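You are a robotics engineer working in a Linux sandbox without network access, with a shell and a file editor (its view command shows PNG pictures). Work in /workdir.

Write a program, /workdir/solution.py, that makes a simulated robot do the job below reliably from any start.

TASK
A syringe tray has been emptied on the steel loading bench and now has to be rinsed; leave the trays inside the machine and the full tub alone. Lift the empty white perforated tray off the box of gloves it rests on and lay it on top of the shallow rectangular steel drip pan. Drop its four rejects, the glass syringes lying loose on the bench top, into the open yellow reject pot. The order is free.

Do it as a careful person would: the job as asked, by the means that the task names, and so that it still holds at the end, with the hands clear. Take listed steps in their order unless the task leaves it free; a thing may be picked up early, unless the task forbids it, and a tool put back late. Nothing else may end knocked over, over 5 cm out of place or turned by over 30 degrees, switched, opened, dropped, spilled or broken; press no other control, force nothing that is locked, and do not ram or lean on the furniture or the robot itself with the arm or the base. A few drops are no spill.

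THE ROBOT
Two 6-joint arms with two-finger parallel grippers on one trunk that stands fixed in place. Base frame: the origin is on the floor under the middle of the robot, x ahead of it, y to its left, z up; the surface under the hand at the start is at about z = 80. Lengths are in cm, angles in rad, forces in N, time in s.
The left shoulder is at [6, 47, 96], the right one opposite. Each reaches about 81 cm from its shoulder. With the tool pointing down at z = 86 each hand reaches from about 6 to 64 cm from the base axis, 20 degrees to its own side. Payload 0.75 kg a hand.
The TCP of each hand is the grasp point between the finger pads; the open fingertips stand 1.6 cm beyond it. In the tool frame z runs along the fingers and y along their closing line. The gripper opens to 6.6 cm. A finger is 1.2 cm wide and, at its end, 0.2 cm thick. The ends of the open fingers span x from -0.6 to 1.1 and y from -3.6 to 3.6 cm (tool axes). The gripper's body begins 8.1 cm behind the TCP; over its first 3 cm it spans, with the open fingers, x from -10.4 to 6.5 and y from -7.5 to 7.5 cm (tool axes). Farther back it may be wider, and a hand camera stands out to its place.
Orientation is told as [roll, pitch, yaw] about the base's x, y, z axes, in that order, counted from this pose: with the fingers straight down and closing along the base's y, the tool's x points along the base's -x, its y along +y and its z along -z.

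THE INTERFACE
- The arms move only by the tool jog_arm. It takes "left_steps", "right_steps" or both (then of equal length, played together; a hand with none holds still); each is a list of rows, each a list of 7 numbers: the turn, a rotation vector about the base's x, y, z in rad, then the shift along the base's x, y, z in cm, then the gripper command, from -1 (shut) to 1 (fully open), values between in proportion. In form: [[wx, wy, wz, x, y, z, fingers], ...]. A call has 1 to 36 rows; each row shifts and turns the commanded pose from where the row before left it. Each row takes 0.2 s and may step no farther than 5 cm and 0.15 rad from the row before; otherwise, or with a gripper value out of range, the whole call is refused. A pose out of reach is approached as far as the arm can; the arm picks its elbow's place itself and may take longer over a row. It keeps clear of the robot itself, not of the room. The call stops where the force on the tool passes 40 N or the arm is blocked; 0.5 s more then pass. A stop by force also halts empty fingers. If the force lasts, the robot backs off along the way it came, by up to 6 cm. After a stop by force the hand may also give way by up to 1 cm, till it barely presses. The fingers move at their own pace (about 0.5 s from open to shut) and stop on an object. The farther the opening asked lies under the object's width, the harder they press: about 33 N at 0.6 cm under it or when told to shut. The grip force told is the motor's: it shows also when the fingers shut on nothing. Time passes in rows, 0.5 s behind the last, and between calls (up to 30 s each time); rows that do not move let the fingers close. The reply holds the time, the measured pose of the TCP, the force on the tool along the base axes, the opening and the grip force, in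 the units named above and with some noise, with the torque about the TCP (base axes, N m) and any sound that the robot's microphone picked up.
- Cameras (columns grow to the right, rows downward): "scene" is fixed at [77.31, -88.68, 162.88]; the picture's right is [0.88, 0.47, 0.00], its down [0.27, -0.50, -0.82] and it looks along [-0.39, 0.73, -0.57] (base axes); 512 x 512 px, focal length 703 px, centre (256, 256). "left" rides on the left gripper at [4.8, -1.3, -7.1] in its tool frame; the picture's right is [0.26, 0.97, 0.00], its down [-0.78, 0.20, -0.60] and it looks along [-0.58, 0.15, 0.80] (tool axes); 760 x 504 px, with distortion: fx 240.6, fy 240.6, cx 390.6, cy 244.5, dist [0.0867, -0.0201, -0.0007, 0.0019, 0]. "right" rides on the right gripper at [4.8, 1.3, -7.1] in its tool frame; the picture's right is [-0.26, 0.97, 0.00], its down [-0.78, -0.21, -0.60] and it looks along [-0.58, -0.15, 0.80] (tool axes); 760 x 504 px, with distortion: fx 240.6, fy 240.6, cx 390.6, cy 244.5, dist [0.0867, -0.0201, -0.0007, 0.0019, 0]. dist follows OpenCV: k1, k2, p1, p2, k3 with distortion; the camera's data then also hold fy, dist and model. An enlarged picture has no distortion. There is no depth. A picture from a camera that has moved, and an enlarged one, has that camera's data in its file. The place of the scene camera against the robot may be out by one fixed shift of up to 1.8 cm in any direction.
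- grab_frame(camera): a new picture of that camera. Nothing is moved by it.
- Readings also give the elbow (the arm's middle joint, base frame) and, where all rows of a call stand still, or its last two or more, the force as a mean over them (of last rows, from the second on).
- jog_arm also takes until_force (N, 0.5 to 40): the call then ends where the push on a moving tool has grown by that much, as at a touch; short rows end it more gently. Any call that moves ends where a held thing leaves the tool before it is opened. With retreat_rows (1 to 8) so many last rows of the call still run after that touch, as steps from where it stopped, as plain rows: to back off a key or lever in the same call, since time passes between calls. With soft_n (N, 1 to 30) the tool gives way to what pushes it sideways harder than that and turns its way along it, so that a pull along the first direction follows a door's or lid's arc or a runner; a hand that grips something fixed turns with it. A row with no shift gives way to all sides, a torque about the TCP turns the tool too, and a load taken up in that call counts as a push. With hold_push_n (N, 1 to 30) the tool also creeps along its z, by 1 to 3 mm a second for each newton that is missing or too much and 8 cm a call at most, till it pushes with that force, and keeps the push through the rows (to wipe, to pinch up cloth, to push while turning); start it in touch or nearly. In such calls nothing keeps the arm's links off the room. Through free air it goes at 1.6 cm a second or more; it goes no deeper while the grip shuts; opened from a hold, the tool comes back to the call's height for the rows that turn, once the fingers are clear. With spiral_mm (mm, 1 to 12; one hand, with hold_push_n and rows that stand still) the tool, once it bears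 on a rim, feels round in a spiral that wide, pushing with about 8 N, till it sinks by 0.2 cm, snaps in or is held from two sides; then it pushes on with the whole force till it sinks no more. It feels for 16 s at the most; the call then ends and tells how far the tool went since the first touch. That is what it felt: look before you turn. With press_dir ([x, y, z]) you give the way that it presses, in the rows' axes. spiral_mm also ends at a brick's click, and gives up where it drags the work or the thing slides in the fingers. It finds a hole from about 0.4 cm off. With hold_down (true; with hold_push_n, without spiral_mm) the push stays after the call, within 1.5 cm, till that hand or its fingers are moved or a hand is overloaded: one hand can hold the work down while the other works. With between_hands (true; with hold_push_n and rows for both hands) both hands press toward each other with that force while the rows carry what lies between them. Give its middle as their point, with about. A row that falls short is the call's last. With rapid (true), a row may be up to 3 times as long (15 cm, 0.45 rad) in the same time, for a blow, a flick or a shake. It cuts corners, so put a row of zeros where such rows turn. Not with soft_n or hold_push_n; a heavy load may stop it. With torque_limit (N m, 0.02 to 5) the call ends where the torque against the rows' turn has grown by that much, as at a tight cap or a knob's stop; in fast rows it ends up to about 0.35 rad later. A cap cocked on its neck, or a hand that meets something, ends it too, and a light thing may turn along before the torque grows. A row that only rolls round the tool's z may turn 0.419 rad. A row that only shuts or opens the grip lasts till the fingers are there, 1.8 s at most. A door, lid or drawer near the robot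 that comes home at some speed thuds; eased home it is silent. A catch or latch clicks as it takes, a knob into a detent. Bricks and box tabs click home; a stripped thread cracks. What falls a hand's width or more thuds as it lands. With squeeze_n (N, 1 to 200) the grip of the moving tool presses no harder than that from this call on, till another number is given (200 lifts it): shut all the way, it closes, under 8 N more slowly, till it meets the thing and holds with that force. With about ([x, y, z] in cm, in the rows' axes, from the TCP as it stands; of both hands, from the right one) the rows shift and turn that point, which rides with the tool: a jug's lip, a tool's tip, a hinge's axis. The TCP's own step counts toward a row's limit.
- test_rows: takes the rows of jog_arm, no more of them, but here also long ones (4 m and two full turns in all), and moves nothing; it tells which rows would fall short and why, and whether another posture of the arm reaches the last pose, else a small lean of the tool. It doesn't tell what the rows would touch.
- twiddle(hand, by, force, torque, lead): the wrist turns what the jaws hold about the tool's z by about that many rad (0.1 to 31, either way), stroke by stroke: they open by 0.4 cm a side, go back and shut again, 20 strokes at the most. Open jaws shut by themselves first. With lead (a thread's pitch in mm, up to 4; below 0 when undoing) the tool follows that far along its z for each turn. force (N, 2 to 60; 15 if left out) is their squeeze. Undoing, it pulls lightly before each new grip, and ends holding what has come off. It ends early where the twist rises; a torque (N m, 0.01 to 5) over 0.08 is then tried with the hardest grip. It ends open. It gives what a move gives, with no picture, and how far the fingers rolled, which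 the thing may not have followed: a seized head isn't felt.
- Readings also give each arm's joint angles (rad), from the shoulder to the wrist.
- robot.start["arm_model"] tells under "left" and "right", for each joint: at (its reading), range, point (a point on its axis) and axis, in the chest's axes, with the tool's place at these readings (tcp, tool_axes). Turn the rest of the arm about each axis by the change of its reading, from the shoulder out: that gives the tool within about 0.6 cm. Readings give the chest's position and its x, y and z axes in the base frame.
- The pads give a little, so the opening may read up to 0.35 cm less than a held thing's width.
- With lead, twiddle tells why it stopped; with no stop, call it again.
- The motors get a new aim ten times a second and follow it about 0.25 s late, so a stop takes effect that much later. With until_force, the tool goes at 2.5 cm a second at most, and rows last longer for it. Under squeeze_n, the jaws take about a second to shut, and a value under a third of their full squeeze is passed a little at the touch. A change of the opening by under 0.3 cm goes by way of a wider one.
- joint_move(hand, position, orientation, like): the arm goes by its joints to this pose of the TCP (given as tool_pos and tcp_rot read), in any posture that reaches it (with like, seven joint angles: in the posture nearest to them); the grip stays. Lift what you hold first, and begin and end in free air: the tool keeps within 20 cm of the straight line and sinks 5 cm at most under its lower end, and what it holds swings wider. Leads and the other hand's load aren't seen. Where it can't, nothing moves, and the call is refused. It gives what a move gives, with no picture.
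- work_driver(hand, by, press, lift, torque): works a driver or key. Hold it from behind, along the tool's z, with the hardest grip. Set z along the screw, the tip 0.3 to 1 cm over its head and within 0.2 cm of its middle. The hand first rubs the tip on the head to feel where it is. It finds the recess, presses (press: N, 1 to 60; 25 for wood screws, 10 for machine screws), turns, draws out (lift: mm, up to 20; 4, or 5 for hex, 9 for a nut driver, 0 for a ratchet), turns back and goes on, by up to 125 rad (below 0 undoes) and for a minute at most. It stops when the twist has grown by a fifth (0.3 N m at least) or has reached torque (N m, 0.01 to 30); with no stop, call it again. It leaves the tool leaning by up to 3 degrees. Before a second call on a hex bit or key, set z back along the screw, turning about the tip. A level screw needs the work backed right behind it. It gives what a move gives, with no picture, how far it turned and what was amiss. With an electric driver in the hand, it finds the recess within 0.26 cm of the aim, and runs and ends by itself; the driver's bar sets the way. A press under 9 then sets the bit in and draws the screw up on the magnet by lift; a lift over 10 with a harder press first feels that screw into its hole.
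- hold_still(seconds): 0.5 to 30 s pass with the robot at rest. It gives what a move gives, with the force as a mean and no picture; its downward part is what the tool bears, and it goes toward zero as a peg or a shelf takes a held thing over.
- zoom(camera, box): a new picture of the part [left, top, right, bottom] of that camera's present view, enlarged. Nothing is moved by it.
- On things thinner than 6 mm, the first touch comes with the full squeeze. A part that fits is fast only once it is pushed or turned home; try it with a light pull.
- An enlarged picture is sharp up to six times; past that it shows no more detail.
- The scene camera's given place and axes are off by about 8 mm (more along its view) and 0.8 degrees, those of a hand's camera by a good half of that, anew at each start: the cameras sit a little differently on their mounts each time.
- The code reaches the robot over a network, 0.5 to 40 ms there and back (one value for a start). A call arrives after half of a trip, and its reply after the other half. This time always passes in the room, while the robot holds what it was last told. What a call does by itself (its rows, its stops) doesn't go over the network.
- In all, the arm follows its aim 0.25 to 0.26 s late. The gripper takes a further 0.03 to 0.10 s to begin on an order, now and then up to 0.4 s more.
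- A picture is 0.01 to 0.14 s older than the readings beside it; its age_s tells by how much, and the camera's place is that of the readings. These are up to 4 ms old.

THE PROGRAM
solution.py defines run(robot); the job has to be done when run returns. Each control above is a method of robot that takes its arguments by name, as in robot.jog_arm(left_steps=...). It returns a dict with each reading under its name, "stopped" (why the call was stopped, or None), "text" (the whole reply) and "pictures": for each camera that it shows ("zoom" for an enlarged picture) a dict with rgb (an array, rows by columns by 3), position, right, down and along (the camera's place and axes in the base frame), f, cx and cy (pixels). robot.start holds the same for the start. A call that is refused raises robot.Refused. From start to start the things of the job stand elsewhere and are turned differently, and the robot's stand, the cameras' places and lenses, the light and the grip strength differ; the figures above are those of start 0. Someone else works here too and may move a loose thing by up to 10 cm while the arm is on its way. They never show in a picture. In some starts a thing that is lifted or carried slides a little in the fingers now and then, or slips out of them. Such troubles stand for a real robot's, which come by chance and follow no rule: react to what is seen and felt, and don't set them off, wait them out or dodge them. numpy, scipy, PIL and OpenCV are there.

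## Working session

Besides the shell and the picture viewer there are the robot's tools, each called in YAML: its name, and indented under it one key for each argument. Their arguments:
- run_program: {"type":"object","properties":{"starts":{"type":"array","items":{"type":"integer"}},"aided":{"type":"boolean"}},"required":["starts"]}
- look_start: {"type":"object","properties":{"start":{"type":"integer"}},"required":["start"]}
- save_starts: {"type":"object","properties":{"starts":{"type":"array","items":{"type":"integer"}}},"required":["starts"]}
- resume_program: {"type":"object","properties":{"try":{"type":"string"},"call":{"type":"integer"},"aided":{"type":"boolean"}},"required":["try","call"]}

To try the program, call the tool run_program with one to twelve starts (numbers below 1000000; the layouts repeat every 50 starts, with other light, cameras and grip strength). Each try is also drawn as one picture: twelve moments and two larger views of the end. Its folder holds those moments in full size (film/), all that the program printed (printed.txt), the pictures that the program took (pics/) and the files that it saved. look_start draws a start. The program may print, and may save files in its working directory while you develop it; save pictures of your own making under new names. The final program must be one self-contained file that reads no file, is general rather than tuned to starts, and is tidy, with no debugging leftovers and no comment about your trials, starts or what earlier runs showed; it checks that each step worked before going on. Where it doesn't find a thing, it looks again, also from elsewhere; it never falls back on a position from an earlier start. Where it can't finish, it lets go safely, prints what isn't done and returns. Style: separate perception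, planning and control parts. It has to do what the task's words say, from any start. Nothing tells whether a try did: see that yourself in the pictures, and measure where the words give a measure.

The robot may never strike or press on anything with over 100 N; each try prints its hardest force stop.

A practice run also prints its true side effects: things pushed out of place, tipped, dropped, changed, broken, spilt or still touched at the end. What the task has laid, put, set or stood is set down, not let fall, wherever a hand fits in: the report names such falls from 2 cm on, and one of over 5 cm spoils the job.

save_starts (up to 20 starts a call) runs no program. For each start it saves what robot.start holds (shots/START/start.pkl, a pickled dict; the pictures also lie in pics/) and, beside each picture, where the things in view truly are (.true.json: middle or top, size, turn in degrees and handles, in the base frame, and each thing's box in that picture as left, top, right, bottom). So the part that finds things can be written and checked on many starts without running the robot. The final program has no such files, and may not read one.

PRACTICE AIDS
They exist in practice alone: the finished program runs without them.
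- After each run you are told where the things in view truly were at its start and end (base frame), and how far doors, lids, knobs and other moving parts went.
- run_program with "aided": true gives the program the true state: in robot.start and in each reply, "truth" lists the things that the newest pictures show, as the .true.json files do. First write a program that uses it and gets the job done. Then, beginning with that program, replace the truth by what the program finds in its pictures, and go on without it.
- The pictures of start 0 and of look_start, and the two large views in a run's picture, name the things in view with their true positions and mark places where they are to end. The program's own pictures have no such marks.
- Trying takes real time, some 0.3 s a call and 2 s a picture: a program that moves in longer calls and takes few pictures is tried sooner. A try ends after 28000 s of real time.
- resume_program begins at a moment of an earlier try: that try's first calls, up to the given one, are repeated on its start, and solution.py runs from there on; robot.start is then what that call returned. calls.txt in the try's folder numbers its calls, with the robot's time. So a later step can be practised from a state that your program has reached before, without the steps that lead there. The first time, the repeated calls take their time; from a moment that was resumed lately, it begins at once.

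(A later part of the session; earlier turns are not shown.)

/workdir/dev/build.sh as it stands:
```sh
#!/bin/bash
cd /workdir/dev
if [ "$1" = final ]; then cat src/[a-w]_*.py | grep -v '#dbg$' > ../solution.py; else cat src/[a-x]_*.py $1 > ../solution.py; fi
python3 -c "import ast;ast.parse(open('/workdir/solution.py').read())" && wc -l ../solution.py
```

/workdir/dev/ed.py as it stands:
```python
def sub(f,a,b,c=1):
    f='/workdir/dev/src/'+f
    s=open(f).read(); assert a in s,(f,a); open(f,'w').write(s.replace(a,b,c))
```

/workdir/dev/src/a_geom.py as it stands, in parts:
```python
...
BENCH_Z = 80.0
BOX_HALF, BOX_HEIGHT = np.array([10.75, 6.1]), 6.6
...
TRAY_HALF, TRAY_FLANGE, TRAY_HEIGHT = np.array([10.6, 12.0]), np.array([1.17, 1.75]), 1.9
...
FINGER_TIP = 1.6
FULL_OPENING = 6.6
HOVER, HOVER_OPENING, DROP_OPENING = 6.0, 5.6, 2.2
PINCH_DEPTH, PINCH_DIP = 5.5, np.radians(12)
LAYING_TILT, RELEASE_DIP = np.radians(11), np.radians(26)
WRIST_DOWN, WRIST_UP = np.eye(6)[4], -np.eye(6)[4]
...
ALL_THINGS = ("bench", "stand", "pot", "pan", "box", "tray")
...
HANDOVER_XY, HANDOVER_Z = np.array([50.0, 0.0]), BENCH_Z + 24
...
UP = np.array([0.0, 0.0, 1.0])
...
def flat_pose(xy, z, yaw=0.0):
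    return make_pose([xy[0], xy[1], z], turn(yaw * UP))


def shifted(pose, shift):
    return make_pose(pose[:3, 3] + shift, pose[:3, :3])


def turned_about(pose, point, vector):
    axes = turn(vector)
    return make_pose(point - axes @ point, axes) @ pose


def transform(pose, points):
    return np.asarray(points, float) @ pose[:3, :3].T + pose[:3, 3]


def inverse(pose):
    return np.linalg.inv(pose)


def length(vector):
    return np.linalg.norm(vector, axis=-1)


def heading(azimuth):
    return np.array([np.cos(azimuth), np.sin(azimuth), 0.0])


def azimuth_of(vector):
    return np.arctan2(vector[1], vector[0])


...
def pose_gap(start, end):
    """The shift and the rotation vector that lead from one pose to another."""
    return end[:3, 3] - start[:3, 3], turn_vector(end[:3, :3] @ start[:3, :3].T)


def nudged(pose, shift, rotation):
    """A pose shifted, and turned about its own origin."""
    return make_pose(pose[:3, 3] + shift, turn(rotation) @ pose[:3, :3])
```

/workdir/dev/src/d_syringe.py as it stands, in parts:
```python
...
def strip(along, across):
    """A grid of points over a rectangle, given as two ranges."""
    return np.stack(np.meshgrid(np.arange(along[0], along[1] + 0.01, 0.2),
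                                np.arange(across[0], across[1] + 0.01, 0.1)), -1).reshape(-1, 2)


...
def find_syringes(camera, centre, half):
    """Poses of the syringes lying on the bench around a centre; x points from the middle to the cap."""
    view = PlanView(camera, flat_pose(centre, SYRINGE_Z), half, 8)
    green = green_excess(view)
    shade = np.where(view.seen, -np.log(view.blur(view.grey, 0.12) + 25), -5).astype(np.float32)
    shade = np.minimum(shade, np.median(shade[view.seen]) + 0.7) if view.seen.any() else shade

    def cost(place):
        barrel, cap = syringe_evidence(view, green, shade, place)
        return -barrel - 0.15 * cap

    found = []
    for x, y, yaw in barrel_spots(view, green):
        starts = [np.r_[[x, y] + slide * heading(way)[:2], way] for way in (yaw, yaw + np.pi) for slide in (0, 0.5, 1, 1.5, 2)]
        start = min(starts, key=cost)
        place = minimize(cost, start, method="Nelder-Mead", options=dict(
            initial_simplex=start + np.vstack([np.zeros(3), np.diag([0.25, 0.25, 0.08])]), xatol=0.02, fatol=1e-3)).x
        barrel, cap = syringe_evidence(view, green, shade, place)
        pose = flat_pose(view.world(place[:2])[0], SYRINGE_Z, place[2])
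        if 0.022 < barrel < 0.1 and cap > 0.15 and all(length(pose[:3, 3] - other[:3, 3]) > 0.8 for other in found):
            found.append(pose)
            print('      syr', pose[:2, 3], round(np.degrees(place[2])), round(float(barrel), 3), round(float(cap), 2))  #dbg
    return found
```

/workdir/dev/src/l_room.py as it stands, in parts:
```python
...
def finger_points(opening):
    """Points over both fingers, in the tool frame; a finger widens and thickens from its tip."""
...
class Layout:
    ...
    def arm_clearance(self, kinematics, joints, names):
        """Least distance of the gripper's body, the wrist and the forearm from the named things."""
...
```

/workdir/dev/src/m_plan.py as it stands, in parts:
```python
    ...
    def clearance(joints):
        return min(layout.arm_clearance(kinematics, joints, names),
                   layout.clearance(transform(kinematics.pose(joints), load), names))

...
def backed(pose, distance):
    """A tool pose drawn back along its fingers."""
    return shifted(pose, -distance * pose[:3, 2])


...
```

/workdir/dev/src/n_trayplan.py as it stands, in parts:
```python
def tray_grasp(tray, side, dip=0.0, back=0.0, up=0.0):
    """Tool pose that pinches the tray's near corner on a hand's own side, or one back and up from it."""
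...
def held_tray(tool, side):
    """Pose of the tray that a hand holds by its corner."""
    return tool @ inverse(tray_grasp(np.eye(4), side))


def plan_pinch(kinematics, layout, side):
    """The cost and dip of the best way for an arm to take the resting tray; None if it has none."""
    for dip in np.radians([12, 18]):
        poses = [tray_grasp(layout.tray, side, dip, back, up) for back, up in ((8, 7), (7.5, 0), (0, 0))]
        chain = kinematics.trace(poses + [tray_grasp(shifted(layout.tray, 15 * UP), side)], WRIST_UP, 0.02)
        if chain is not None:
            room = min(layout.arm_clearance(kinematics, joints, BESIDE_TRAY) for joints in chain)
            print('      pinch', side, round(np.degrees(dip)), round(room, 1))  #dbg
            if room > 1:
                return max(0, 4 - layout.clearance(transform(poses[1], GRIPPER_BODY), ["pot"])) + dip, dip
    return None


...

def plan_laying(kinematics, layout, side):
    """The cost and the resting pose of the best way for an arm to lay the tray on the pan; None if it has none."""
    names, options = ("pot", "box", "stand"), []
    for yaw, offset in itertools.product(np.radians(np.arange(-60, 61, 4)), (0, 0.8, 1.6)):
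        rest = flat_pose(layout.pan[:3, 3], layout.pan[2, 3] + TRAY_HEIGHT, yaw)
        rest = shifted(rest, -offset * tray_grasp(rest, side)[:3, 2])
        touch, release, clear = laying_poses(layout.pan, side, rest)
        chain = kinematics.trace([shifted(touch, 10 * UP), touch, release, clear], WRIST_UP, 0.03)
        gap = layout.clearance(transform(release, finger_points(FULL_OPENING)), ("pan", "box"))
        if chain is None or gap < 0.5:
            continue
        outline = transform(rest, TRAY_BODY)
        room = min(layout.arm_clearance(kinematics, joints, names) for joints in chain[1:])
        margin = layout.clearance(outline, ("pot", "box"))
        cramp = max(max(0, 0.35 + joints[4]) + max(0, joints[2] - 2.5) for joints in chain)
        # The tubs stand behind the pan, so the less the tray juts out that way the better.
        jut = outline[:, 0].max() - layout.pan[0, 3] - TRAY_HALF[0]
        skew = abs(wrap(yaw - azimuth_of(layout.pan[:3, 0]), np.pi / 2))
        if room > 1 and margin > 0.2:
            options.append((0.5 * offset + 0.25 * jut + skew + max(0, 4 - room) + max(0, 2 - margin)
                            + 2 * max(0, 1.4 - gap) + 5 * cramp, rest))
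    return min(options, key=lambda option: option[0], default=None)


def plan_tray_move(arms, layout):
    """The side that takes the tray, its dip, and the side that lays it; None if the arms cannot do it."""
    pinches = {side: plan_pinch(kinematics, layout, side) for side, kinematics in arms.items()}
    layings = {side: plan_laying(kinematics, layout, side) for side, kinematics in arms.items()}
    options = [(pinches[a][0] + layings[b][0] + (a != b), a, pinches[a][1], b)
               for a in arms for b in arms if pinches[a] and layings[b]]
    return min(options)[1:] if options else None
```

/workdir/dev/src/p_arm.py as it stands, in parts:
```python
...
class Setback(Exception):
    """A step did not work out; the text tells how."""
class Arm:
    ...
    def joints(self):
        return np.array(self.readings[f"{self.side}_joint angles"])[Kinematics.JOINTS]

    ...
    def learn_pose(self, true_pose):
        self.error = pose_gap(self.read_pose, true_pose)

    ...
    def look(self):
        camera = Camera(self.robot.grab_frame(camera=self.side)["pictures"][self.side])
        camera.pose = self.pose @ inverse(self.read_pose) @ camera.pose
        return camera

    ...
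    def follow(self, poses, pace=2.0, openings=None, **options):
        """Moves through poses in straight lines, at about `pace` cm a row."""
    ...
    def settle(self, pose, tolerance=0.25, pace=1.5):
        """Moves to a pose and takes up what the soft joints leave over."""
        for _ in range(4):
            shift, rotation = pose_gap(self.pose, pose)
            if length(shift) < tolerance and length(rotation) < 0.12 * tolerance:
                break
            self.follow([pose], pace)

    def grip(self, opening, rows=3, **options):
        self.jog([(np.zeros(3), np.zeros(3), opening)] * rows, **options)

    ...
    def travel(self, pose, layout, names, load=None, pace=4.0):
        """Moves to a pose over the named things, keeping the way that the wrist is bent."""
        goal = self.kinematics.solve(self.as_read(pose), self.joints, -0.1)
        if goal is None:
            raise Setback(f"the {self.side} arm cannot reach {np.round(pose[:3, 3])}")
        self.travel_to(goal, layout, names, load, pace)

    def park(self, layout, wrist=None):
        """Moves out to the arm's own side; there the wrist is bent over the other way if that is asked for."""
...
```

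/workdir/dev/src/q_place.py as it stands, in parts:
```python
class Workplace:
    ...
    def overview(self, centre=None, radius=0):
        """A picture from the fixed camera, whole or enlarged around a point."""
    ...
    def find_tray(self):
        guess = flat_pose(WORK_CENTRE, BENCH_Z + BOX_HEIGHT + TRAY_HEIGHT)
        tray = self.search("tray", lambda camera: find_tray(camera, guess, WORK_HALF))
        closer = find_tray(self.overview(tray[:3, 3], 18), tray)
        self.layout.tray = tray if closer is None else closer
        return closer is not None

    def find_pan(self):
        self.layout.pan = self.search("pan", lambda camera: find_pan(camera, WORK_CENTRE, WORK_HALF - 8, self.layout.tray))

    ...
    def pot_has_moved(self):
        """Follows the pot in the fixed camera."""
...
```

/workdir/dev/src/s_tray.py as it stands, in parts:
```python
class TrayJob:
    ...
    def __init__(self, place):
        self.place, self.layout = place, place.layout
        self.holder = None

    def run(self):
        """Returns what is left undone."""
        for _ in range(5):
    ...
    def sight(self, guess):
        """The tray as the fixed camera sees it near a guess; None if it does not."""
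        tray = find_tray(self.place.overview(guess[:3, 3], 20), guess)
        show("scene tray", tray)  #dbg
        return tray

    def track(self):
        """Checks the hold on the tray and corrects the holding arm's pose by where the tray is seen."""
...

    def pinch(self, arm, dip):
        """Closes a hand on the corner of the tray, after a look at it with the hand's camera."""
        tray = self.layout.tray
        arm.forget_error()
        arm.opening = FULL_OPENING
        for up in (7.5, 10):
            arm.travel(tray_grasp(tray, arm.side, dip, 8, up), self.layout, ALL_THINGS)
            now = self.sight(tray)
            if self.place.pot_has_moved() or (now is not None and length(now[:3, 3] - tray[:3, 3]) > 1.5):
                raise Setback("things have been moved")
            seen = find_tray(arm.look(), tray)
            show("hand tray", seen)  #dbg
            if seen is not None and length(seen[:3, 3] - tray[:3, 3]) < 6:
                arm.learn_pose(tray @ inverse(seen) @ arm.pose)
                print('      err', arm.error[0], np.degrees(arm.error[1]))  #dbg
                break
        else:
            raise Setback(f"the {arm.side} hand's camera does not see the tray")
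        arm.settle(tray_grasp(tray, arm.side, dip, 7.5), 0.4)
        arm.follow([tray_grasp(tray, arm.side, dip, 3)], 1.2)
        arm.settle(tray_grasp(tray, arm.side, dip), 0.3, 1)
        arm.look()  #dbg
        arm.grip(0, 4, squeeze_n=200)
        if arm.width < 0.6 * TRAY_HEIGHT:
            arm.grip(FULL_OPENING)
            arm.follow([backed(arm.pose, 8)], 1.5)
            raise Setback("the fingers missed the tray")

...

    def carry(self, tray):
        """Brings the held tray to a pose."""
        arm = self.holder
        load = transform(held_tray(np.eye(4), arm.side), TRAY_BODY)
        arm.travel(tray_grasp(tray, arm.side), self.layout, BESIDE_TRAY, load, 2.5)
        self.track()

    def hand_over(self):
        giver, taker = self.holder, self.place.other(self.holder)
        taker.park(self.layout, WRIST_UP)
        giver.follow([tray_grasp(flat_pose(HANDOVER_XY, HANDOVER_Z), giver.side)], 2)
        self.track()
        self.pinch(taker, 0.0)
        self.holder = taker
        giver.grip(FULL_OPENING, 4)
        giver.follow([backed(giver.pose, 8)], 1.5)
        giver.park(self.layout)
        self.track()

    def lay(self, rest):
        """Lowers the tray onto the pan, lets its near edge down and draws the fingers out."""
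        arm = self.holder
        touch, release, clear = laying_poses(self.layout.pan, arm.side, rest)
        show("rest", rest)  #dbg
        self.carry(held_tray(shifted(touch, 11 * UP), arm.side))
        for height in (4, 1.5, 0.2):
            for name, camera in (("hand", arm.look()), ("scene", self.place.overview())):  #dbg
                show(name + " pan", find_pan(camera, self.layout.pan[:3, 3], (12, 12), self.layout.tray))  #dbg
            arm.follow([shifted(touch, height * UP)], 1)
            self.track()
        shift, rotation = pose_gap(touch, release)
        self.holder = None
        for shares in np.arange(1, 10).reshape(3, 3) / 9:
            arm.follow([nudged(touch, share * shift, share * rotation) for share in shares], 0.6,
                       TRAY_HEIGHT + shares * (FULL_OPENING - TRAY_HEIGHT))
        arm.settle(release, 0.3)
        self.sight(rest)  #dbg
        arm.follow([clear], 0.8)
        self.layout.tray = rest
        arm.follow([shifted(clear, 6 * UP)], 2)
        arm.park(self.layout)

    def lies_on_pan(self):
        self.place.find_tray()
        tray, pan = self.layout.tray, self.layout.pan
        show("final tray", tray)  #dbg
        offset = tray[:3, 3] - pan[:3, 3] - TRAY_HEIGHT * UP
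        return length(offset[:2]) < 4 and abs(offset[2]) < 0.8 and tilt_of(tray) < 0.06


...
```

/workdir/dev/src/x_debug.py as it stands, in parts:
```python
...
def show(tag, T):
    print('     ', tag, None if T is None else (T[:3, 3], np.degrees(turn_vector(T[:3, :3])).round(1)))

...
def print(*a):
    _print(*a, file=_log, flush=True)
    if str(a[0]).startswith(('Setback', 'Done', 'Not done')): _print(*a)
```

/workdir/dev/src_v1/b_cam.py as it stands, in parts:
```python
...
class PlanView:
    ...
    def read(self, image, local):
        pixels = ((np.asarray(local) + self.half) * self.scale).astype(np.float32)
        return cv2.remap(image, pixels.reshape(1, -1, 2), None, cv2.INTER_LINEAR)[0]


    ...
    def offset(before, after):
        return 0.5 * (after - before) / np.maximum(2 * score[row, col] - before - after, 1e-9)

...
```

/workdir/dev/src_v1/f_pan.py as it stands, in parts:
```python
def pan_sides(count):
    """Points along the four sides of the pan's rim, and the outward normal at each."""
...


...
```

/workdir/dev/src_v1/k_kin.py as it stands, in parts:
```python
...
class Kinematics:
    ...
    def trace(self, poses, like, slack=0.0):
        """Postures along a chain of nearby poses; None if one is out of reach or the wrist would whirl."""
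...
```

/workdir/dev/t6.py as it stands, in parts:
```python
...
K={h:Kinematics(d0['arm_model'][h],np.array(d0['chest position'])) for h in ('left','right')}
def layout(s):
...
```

View /workdir/dev/m.png

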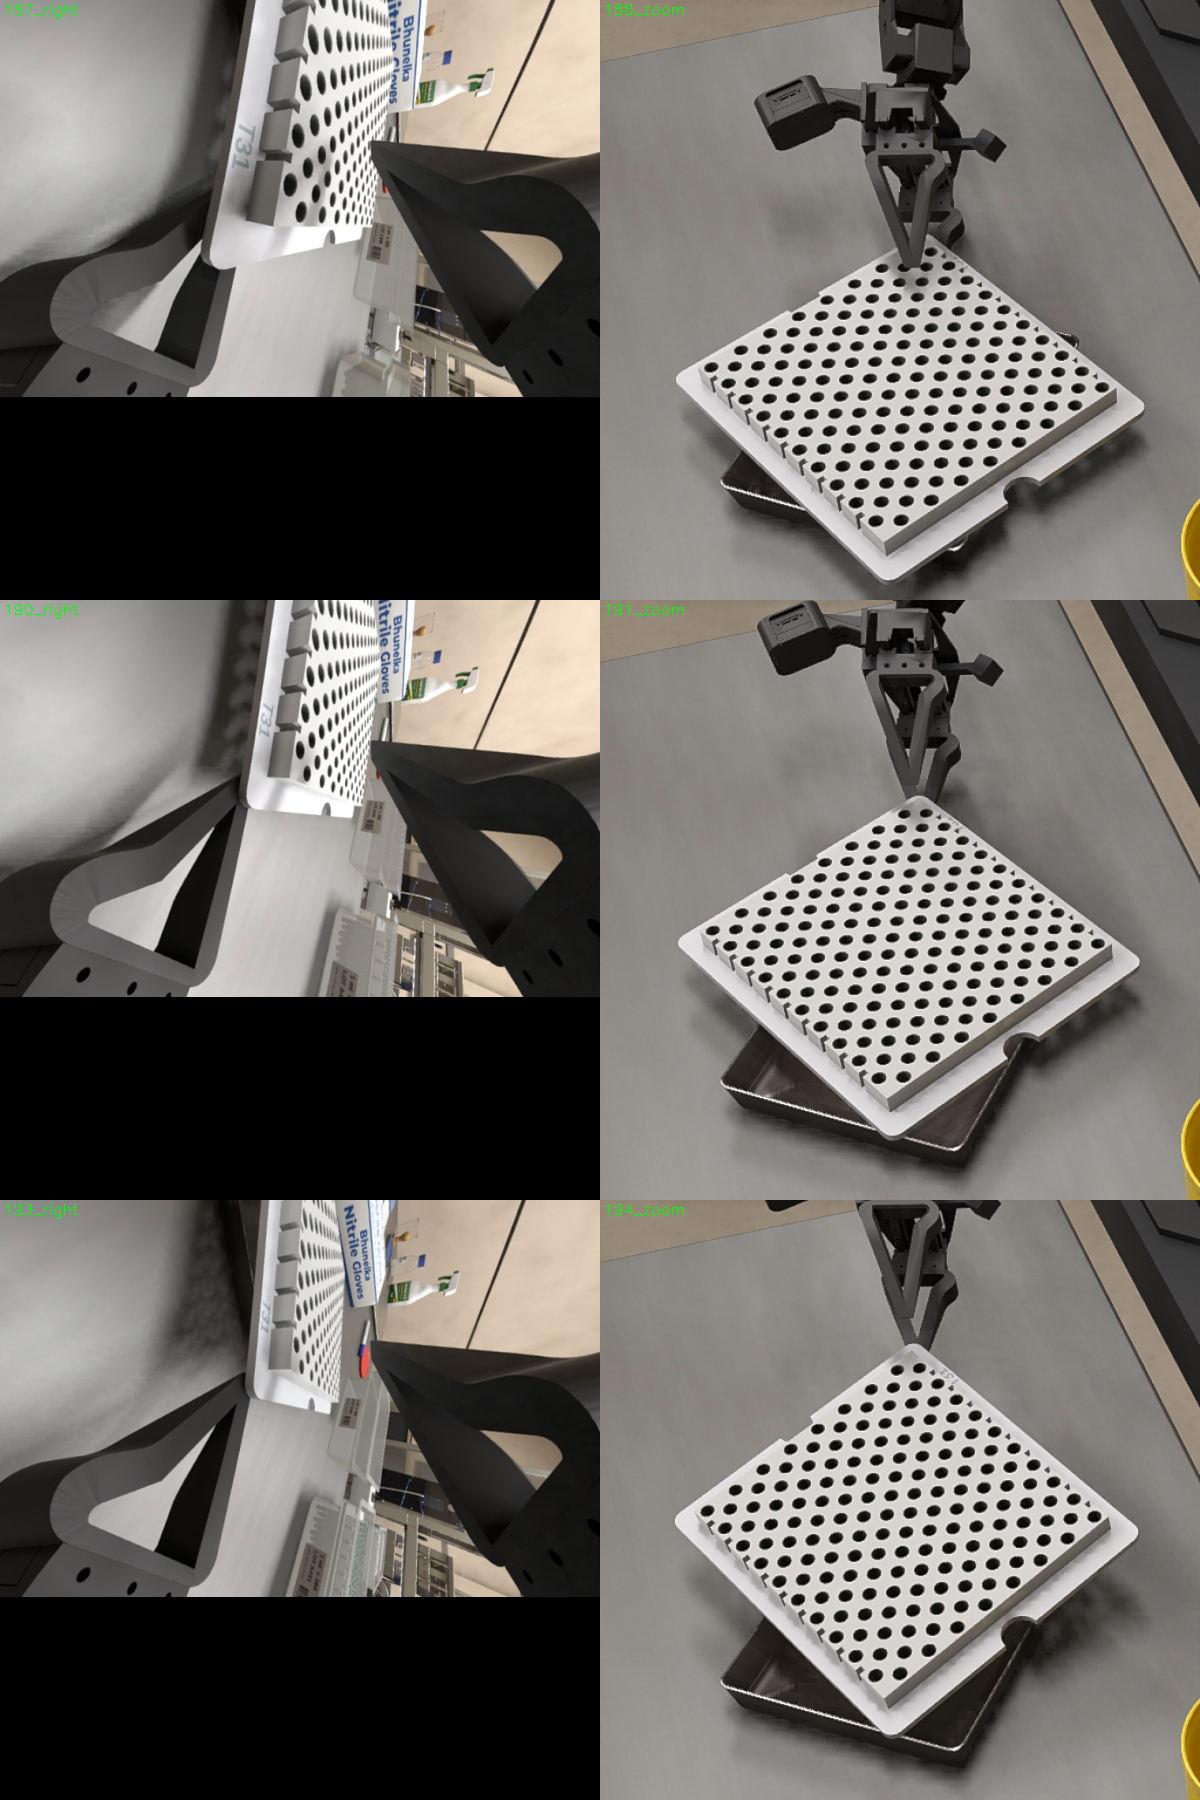

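```bash
cd /workdir/dev; python3 - <<'E'
from ed import sub
sub('a_geom.py','PINCH_DEPTH, PINCH_DIP = 5.5, np.radians(12)','PINCH_DEPTH, PINCH_DIP = 4.9, np.radians(12)')
s=open('src/n_trayplan.py').read()
a=s.index('def plan_pinch');
s=s[:a]+'''def comfortable(chain):
    """Whether postures keep well away from a stretched elbow and a straight wrist."""
    return chain is not None and all(joints[2] > 1.1 and joints[4] < -0.25 for joints in chain)


def laying_poses(pan, side, rest):
    """Tool poses that lay the tray at rest: far edge on the pan's rim, near edge let down, fingers drawn out."""
    flat = tray_grasp(rest, side)
    inward = heading(azimuth_of(flat[:3, 2]))
    across = np.cross(UP, inward)
    rim = transform(pan, np.c_[pan_sides(25)[0].reshape(-1, 2), np.zeros(100)])
    under = np.all(np.abs(transform(inverse(rest), rim)[:, :2]) < TRAY_HALF - TRAY_FLANGE + 0.3, axis=1)
    touch = turned_about(flat, rim[np.argmax(rim @ inward + 100 * under)], LAYING_TILT * across)
    # The tray's corner rides down on the lower finger, which pitches about it as the grip opens.
    corner = transform(flat, [0, 0, FINGER_TIP - PINCH_DEPTH]) - TRAY_HEIGHT / 2 * UP
    release = turned_about(shifted(flat, (FULL_OPENING - TRAY_HEIGHT) / 2 * UP), corner, RELEASE_DIP * across)
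    release = shifted(release, -0.2 * UP)
    return touch, release, shifted(release, -8 * inward)


def pinch_poses(layout, side):
    """Tool poses to view the resting tray, to stand before its corner and to have the corner between the fingers."""
    if layout.tray[2, 3] > BENCH_Z + BOX_HEIGHT:
        return [tray_grasp(layout.tray, side, PINCH_DIP, back, up) for back, up in ((8, 7.5), (7.5, 0), (0, 0))]
    _, release, clear = laying_poses(layout.pan, side, layout.tray)
    return tray_grasp(layout.tray, side, RELEASE_DIP, 8, 7.5), clear, release


def plan_pinch(kinematics, layout, side):
    """The cost of taking the resting tray with an arm; None if it cannot."""
    poses = pinch_poses(layout, side)
    chain = kinematics.trace([*poses, tray_grasp(shifted(layout.tray, 15 * UP), side)], WRIST_UP, 0.02)
    if chain is None:
        return None
    fingers = np.vstack([transform(pose, finger_points(FULL_OPENING)) for pose in poses])
    room = min(layout.arm_clearance(kinematics, joints, ("stand", "pot", "pan", "box")) for joints in chain)
    gap = layout.clearance(fingers, ("pot", "pan", "box"))
    print('      pinch', side, round(room, 1), round(gap, 1), comfortable(chain))  #dbg
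    return max(0, 4 - room) + 3 * (not comfortable(chain)) if room > 1 and gap > 0.3 else None


'''+s[s.index('def plan_laying'):s.index('def plan_tray_move')]+'''def plan_tray_pick(arms, layout, penalties):
    """The side that is to take the resting tray, so that it or the other can lay it; None if there is none."""
    pinches = {side: plan_pinch(kinematics, layout, side) for side, kinematics in arms.items()}
    layings = {side: plan_laying(kinematics, layout, side) for side, kinematics in arms.items()}
    options = [(pinches[a] + penalties[a] + layings[b][0] + (a != b), a)
               for a in arms for b in arms if pinches[a] is not None and layings[b] is not None]
    return min(options, default=(0, None))[1]


'''
open('src/n_trayplan.py','w').write(s)

s=open('src/s_tray.py').read()
a,b=s.index('    def pinch('),s.index('    def carry(')
s=s[:a]+'''    def approach(self, arm, view, before, around):
        """Brings open fingers around the tray's corner, after a look at it with the hand's camera."""
        tray = self.layout.tray
        arm.park(self.layout, WRIST_UP)
        arm.opening = FULL_OPENING
        for higher in (0, 2.5):
            arm.travel(shifted(view, higher * UP), self.layout, ALL_THINGS)
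            now = self.sight(tray)
            if self.place.pot_has_moved() or (now is not None and length(now[:3, 3] - tray[:3, 3]) > 1.5):
                raise Setback("things have been moved")
            seen = find_tray(arm.look(), tray)
            show("hand tray", seen)  #dbg
            if seen is not None and length(seen[:3, 3] - tray[:3, 3]) < 6:
                arm.learn_pose(tray @ inverse(seen) @ arm.pose)
                print('      err', arm.error[0], np.degrees(arm.error[1]))  #dbg
                break
        else:
            raise Setback(f"the {arm.side} hand's camera does not see the tray")
        arm.settle(before, 0.4)
        try:
            arm.follow([nudged(before, 0.6 * pose_gap(before, around)[0], np.zeros(3))], 1.2)
            arm.settle(around, 0.3, 1)
        except Setback:
            arm.follow([before], 1.5)
            raise
        arm.look()  #dbg

    def squeeze(self, arm):
        arm.grip(0, 4, squeeze_n=200)
        if arm.width < 0.6 * TRAY_HEIGHT:
            arm.grip(FULL_OPENING)
            arm.follow([backed(arm.pose, 8)], 1.5)
            raise Setback("the fingers missed the tray")

    def pitch(self, arm, start, end, openings):
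        """Turns the hand about the tray's corner while the grip goes from one opening to another."""
        shift, rotation = pose_gap(start, end)
        for shares in np.arange(1, 10).reshape(3, 3) / 9:
            arm.follow([nudged(start, share * shift, share * rotation) for share in shares], 0.6,
                       np.interp(shares, (0, 1), openings))

    def pick(self):
        for arm in self.place.arms.values():
            arm.park(self.layout)
        self.place.find_tray()
        tray = self.layout.tray
        if self.layout.pan is None or length(tray[:2, 3] - self.layout.pan[:2, 3]) > 16:
            self.place.find_pan()
        self.place.pot_has_moved()
        side = plan_tray_pick({side: arm.kinematics for side, arm in self.place.arms.items()}, self.layout, self.tries)
        print("   tray plan", side)  #dbg
        if side is None:
            raise Setback("the arms cannot get at both the tray and the pan")
        self.tries[side] += 1
        arm = self.place.arms[side]
        view, before, around = pinch_poses(self.layout, side)
        self.approach(arm, view, before, around)
        if tray[2, 3] < BENCH_Z + BOX_HEIGHT:
            self.pitch(arm, around, laying_poses(self.layout.pan, side, tray)[0], (FULL_OPENING, TRAY_HEIGHT))
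        self.squeeze(arm)
        self.holder = arm
        level = flat_pose(tray[:2, 3], tray[2, 3], azimuth_of(tray[:3, 0]))
        arm.follow([shifted(arm.pose, 4 * UP), *[tray_grasp(shifted(level, up * UP), side) for up in (9, 12)]], 1.2)
        self.track()
        arm.settle(tray_grasp(shifted(level, (HANDOVER_Z - level[2, 3]) * UP), side), 1)

'''+s[b:]
open('src/s_tray.py','w').write(s)
sub('s_tray.py','''        self.holder = None

    def run''','''        self.holder = None
        self.tries = {"left": 0, "right": 0}

    def run''')
sub('s_tray.py','''        taker.park(self.layout, WRIST_UP)
        giver.follow''','''        giver.follow''')
sub('s_tray.py','''        self.pinch(taker, 0.0)
''','''        self.approach(taker, *[tray_grasp(self.layout.tray, taker.side, 0, back, up) for back, up in ((8, 7.5), (7.5, 0), (0, 0))])
        self.squeeze(taker)
''')
s=open('src/s_tray.py').read()
a,b=s.index('    def lay('),s.index('    def lies_on_pan(')
s=s[:a]+'''    def pan_has_moved(self):
        """Looks for the pan under the held tray, or else with the tray carried aside."""
        before, over_pan = self.layout.pan, self.layout.tray
        pan, tolerance = find_pan(self.place.overview(), before[:3, 3], (12, 12), over_pan), 1.2
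        show("scene pan", pan)  #dbg
        show("hand pan", find_pan(self.holder.look(), before[:3, 3], (12, 12), over_pan))  #dbg
        if pan is None:
            pan, tolerance = find_pan(self.holder.look(), before[:3, 3], (12, 12), over_pan), 2.5
        if pan is None:
            self.carry(flat_pose([50, 25 if self.holder.side == "left" else -30], HANDOVER_Z + 6))
            self.place.find_pan()
            pan, self.layout.pan = self.layout.pan, before
            self.carry(over_pan)
        if length(pan[:3, 3] - before[:3, 3]) < tolerance:
            return False
        self.layout.pan = pan
        return True

    def lay(self, rest):
        """Lowers the tray onto the pan, lets its near edge down and draws the fingers out along the bench."""
        arm = self.holder
        touch, release, clear = laying_poses(self.layout.pan, arm.side, rest)
        show("rest", rest)  #dbg
        self.carry(held_tray(shifted(touch, 11 * UP), arm.side))
        if self.pan_has_moved() or self.place.pot_has_moved():
            raise Setback("things have been moved")
        for height in (4, 1.5, 0.2):
            arm.follow([shifted(touch, height * UP)], 1)
            self.track()
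        self.holder, self.layout.tray = None, rest
        self.pitch(arm, touch, release, (TRAY_HEIGHT, FULL_OPENING))
        self.sight(rest)  #dbg
        on_bench = dict(hold_push_n=2, press_dir=(-UP).tolist())
        arm.grip(FULL_OPENING, 5, **on_bench)
        self.sight(rest)  #dbg
        arm.look()  #dbg
        arm.follow([shifted(arm.pose, clear[:3, 3] - release[:3, 3])], 0.6, **on_bench)
        self.sight(rest)  #dbg
        arm.follow([shifted(arm.pose, 7 * UP)], 2)
        arm.park(self.layout)

'''+s[b:]
open('src/s_tray.py','w').write(s)
sub('s_tray.py','length(offset[:2]) < 4 and','length(offset[:2]) < 3.2 and')
sub('d_syringe.py','if 0.022 < barrel < 0.1 and','if 0.022 < barrel < 0.1 and')
E
cat > t11.py <<'E'
from t6 import *
import io,contextlib
for s in range(40):
    Ly=layout(s)
    with contextlib.redirect_stdout(io.StringIO()) as o:
        P={h:plan_pinch(K[h],Ly,h) for h in K}
    L={h:plan_laying(K[h],Ly,h) for h in K}
    r=L['right'][1]
    Ly.tray=r
    with contextlib.redirect_stdout(io.StringIO()) as o2:
        P2=plan_pinch(K['right'],Ly,'right')
    print(s,{h[0]:P[h] and round(float(P[h]),1) for h in K},{h[0]:L[h] and round(float(L[h][0]),1) for h in K},'yaw',round(np.degrees(azimuth_of(r[:3,0]))),'off',round(length(r[:2,3]-Ly.pan[:2,3]),1),'re',P2 and round(P2,1),' '.join(o2.getvalue().split()[2:]))
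E
python3 t11.py
```

```text
0 {'l': 0, 'r': None} {'l': None, 'r': 1.6} yaw 20 off 0.0 re 0 8.7 1.6 True
1 {'l': 0, 'r': 2.8} {'l': None, 'r': 1.4} yaw 28 off 0.0 re 0 6.8 1.3 True
2 {'l': 0, 'r': None} {'l': None, 'r': 1.4} yaw 4 off 0.0 re 0 6.7 1.4 True
3 {'l': 0, 'r': None} {'l': 1.3, 'r': 0.7} yaw 0 off 0.0 re 0 8.9 1.6 True
4 {'l': 0, 'r': 3.0} {'l': 1.7, 'r': 0.8} yaw 0 off 1.6 re 0 8.9 1.3 True
5 {'l': 0, 'r': None} {'l': None, 'r': 1.1} yaw 20 off 0.0 re 0 6.9 1.5 True
6 {'l': 0, 'r': 0.0} {'l': 1.6, 'r': 1.0} yaw 0 off 1.6 re 0 9.0 1.6 True
7 {'l': 0, 'r': 1.7} {'l': None, 'r': 1.7} yaw 20 off 0.8 re 0 9.5 1.7 True
8 {'l': 0, 'r': 0.4} {'l': 2.0, 'r': 1.4} yaw 12 off 0.0 re 0 10.3 3.1 True
9 {'l': 0, 'r': 0} {'l': 2.7, 'r': 1.2} yaw 8 off 0.0 re 0 9.5 3.0 True
10 {'l': 0, 'r': None} {'l': None, 'r': 1.0} yaw 16 off 0.0 re 0 7.2 1.8 True
11 {'l': 0, 'r': None} {'l': 3.6, 'r': 1.4} yaw 16 off 0.0 re 0 7.8 1.4 True
12 {'l': 0, 'r': None} {'l': 1.5, 'r': 0.8} yaw 0 off 0.0 re 0 10.4 3.1 True
13 {'l': 0, 'r': None} {'l': None, 'r': 0.5} yaw 0 off 0.0 re 0 8.5 2.7 True
14 {'l': 0, 'r': 2.7} {'l': None, 'r': 1.1} yaw 0 off 0.0 re 0 4.6 1.6 True
15 {'l': 0, 'r': None} {'l': None, 'r': 1.0} yaw 0 off 0.8 re 0 6.0 1.4 True
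16 {'l': 0, 'r': 1.9} {'l': None, 'r': 0.6} yaw 0 off 0.0 re 0 9.0 2.8 True
17 {'l': 0, 'r': None} {'l': None, 'r': 1.0} yaw 4 off 1.6 re 0 7.9 1.6 True
18 {'l': 0, 'r': None} {'l': None, 'r': 0.8} yaw 0 off 1.6 re 0 8.0 1.8 True
19 {'l': 0, 'r': 0.2} {'l': 4.5, 'r': 1.3} yaw 8 off 1.6 re 0 7.9 1.7 True
20 {'l': 0, 'r': None} {'l': None, 'r': 1.4} yaw -8 off 1.6 re 0 4.9 1.2 True
21 {'l': 0, 'r': None} {'l': None, 'r': 0.7} yaw 0 off 1.6 re 0 9.1 1.9 True
22 {'l': 0, 'r': None} {'l': None, 'r': 1.5} yaw 20 off 0.0 re 0 10.6 2.8 True
23 {'l': 0, 'r': None} {'l': None, 'r': 1.5} yaw 24 off 0.0 re 0 8.2 2.6 True
24 {'l': 0, 'r': None} {'l': 4.0, 'r': 1.1} yaw -16 off 0.0 re 0 6.5 1.7 True
25 {'l': 0, 'r': None} {'l': 2.2, 'r': 0.8} yaw 0 off 0.0 re 0 8.9 1.6 True
26 {'l': 0, 'r': None} {'l': 4.0, 'r': 0.5} yaw 0 off 0.0 re 0 7.8 2.3 True
27 {'l': 0, 'r': None} {'l': 3.9, 'r': 0.4} yaw 0 off 0.0 re 0 8.3 1.3 True
28 {'l': 0, 'r': None} {'l': None, 'r': 0.8} yaw 0 off 0.8 re 0 8.0 1.9 True
29 {'l': 0, 'r': None} {'l': None, 'r': 1.4} yaw 0 off 1.6 re 0 8.9 1.0 True
30 {'l': 0, 'r': None} {'l': None, 'r': 0.8} yaw 4 off 0.0 re 0 7.8 1.4 True
31 {'l': 0, 'r': 3.0} {'l': 1.7, 'r': 0.6} yaw 0 off 1.6 re 0 7.8 1.5 True
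32 {'l': 0, 'r': 2.7} {'l': 3.1, 'r': 1.5} yaw 16 off 0.8 re 0 8.0 1.9 True
33 {'l': 0, 'r': None} {'l': None, 'r': 1.7} yaw -4 off 1.6 re 0 4.3 1.5 True
34 {'l': 0, 'r': None} {'l': None, 'r': 1.5} yaw 16 off 0.0 re 0 10.4 3.1 True
35 {'l': 0, 'r': None} {'l': 1.3, 'r': 1.1} yaw 4 off 0.0 re 0 9.1 1.5 True
36 {'l': 0, 'r': None} {'l': None, 'r': 1.2} yaw 12 off 0.0 re 0 9.7 3.0 True
37 {'l': 0, 'r': None} {'l': None, 'r': 0.5} yaw 0 off 0.8 re 0 7.4 1.8 True
38 {'l': 0, 'r': None} {'l': 3.8, 'r': 1.1} yaw 12 off 0.0 re 0 9.5 2.1 True
39 {'l': 0, 'r': None} {'l': None, 'r': 1.3} yaw 20 off 0.0 re 0 9.3 2.0 True
```

```bash
cd /workdir/dev; ./build.sh; cat > summ2.py <<'E'
import sys,glob,re
for d in sorted(glob.glob(f'/workdir/runs/{sys.argv[1]}_start*'),key=lambda d:int(d.split('start')[1])):
    L=open(d+'/log.txt').read().split('\n')
    def num(l): return ' '.join(re.findall(r'-?\d+\.?\d*',l))
    takes=[l.split()[1][0] for l in L if l.startswith('   take')]
    plan=[l.split()[-1] for l in L if 'tray plan' in l]
    print(d.split('/')[-1],''.join(takes),plan,[l[9:] for l in L if l.startswith('Setback')])
    i=max([k for k,l in enumerate(L) if l.strip().startswith('rest')],default=None)
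    if i:
        sc=[l for l in L[i:] if 'scene tray' in l or 'final' in l]
        print('    rest',num(L[i]),'|',' | '.join(num(l) for l in sc[-4:]),'| pan',[('None' not in l)*1 for l in L[i:] if 'scene pan' in l or 'hand pan' in l])
E
```

```text
1440 ../solution.py
```

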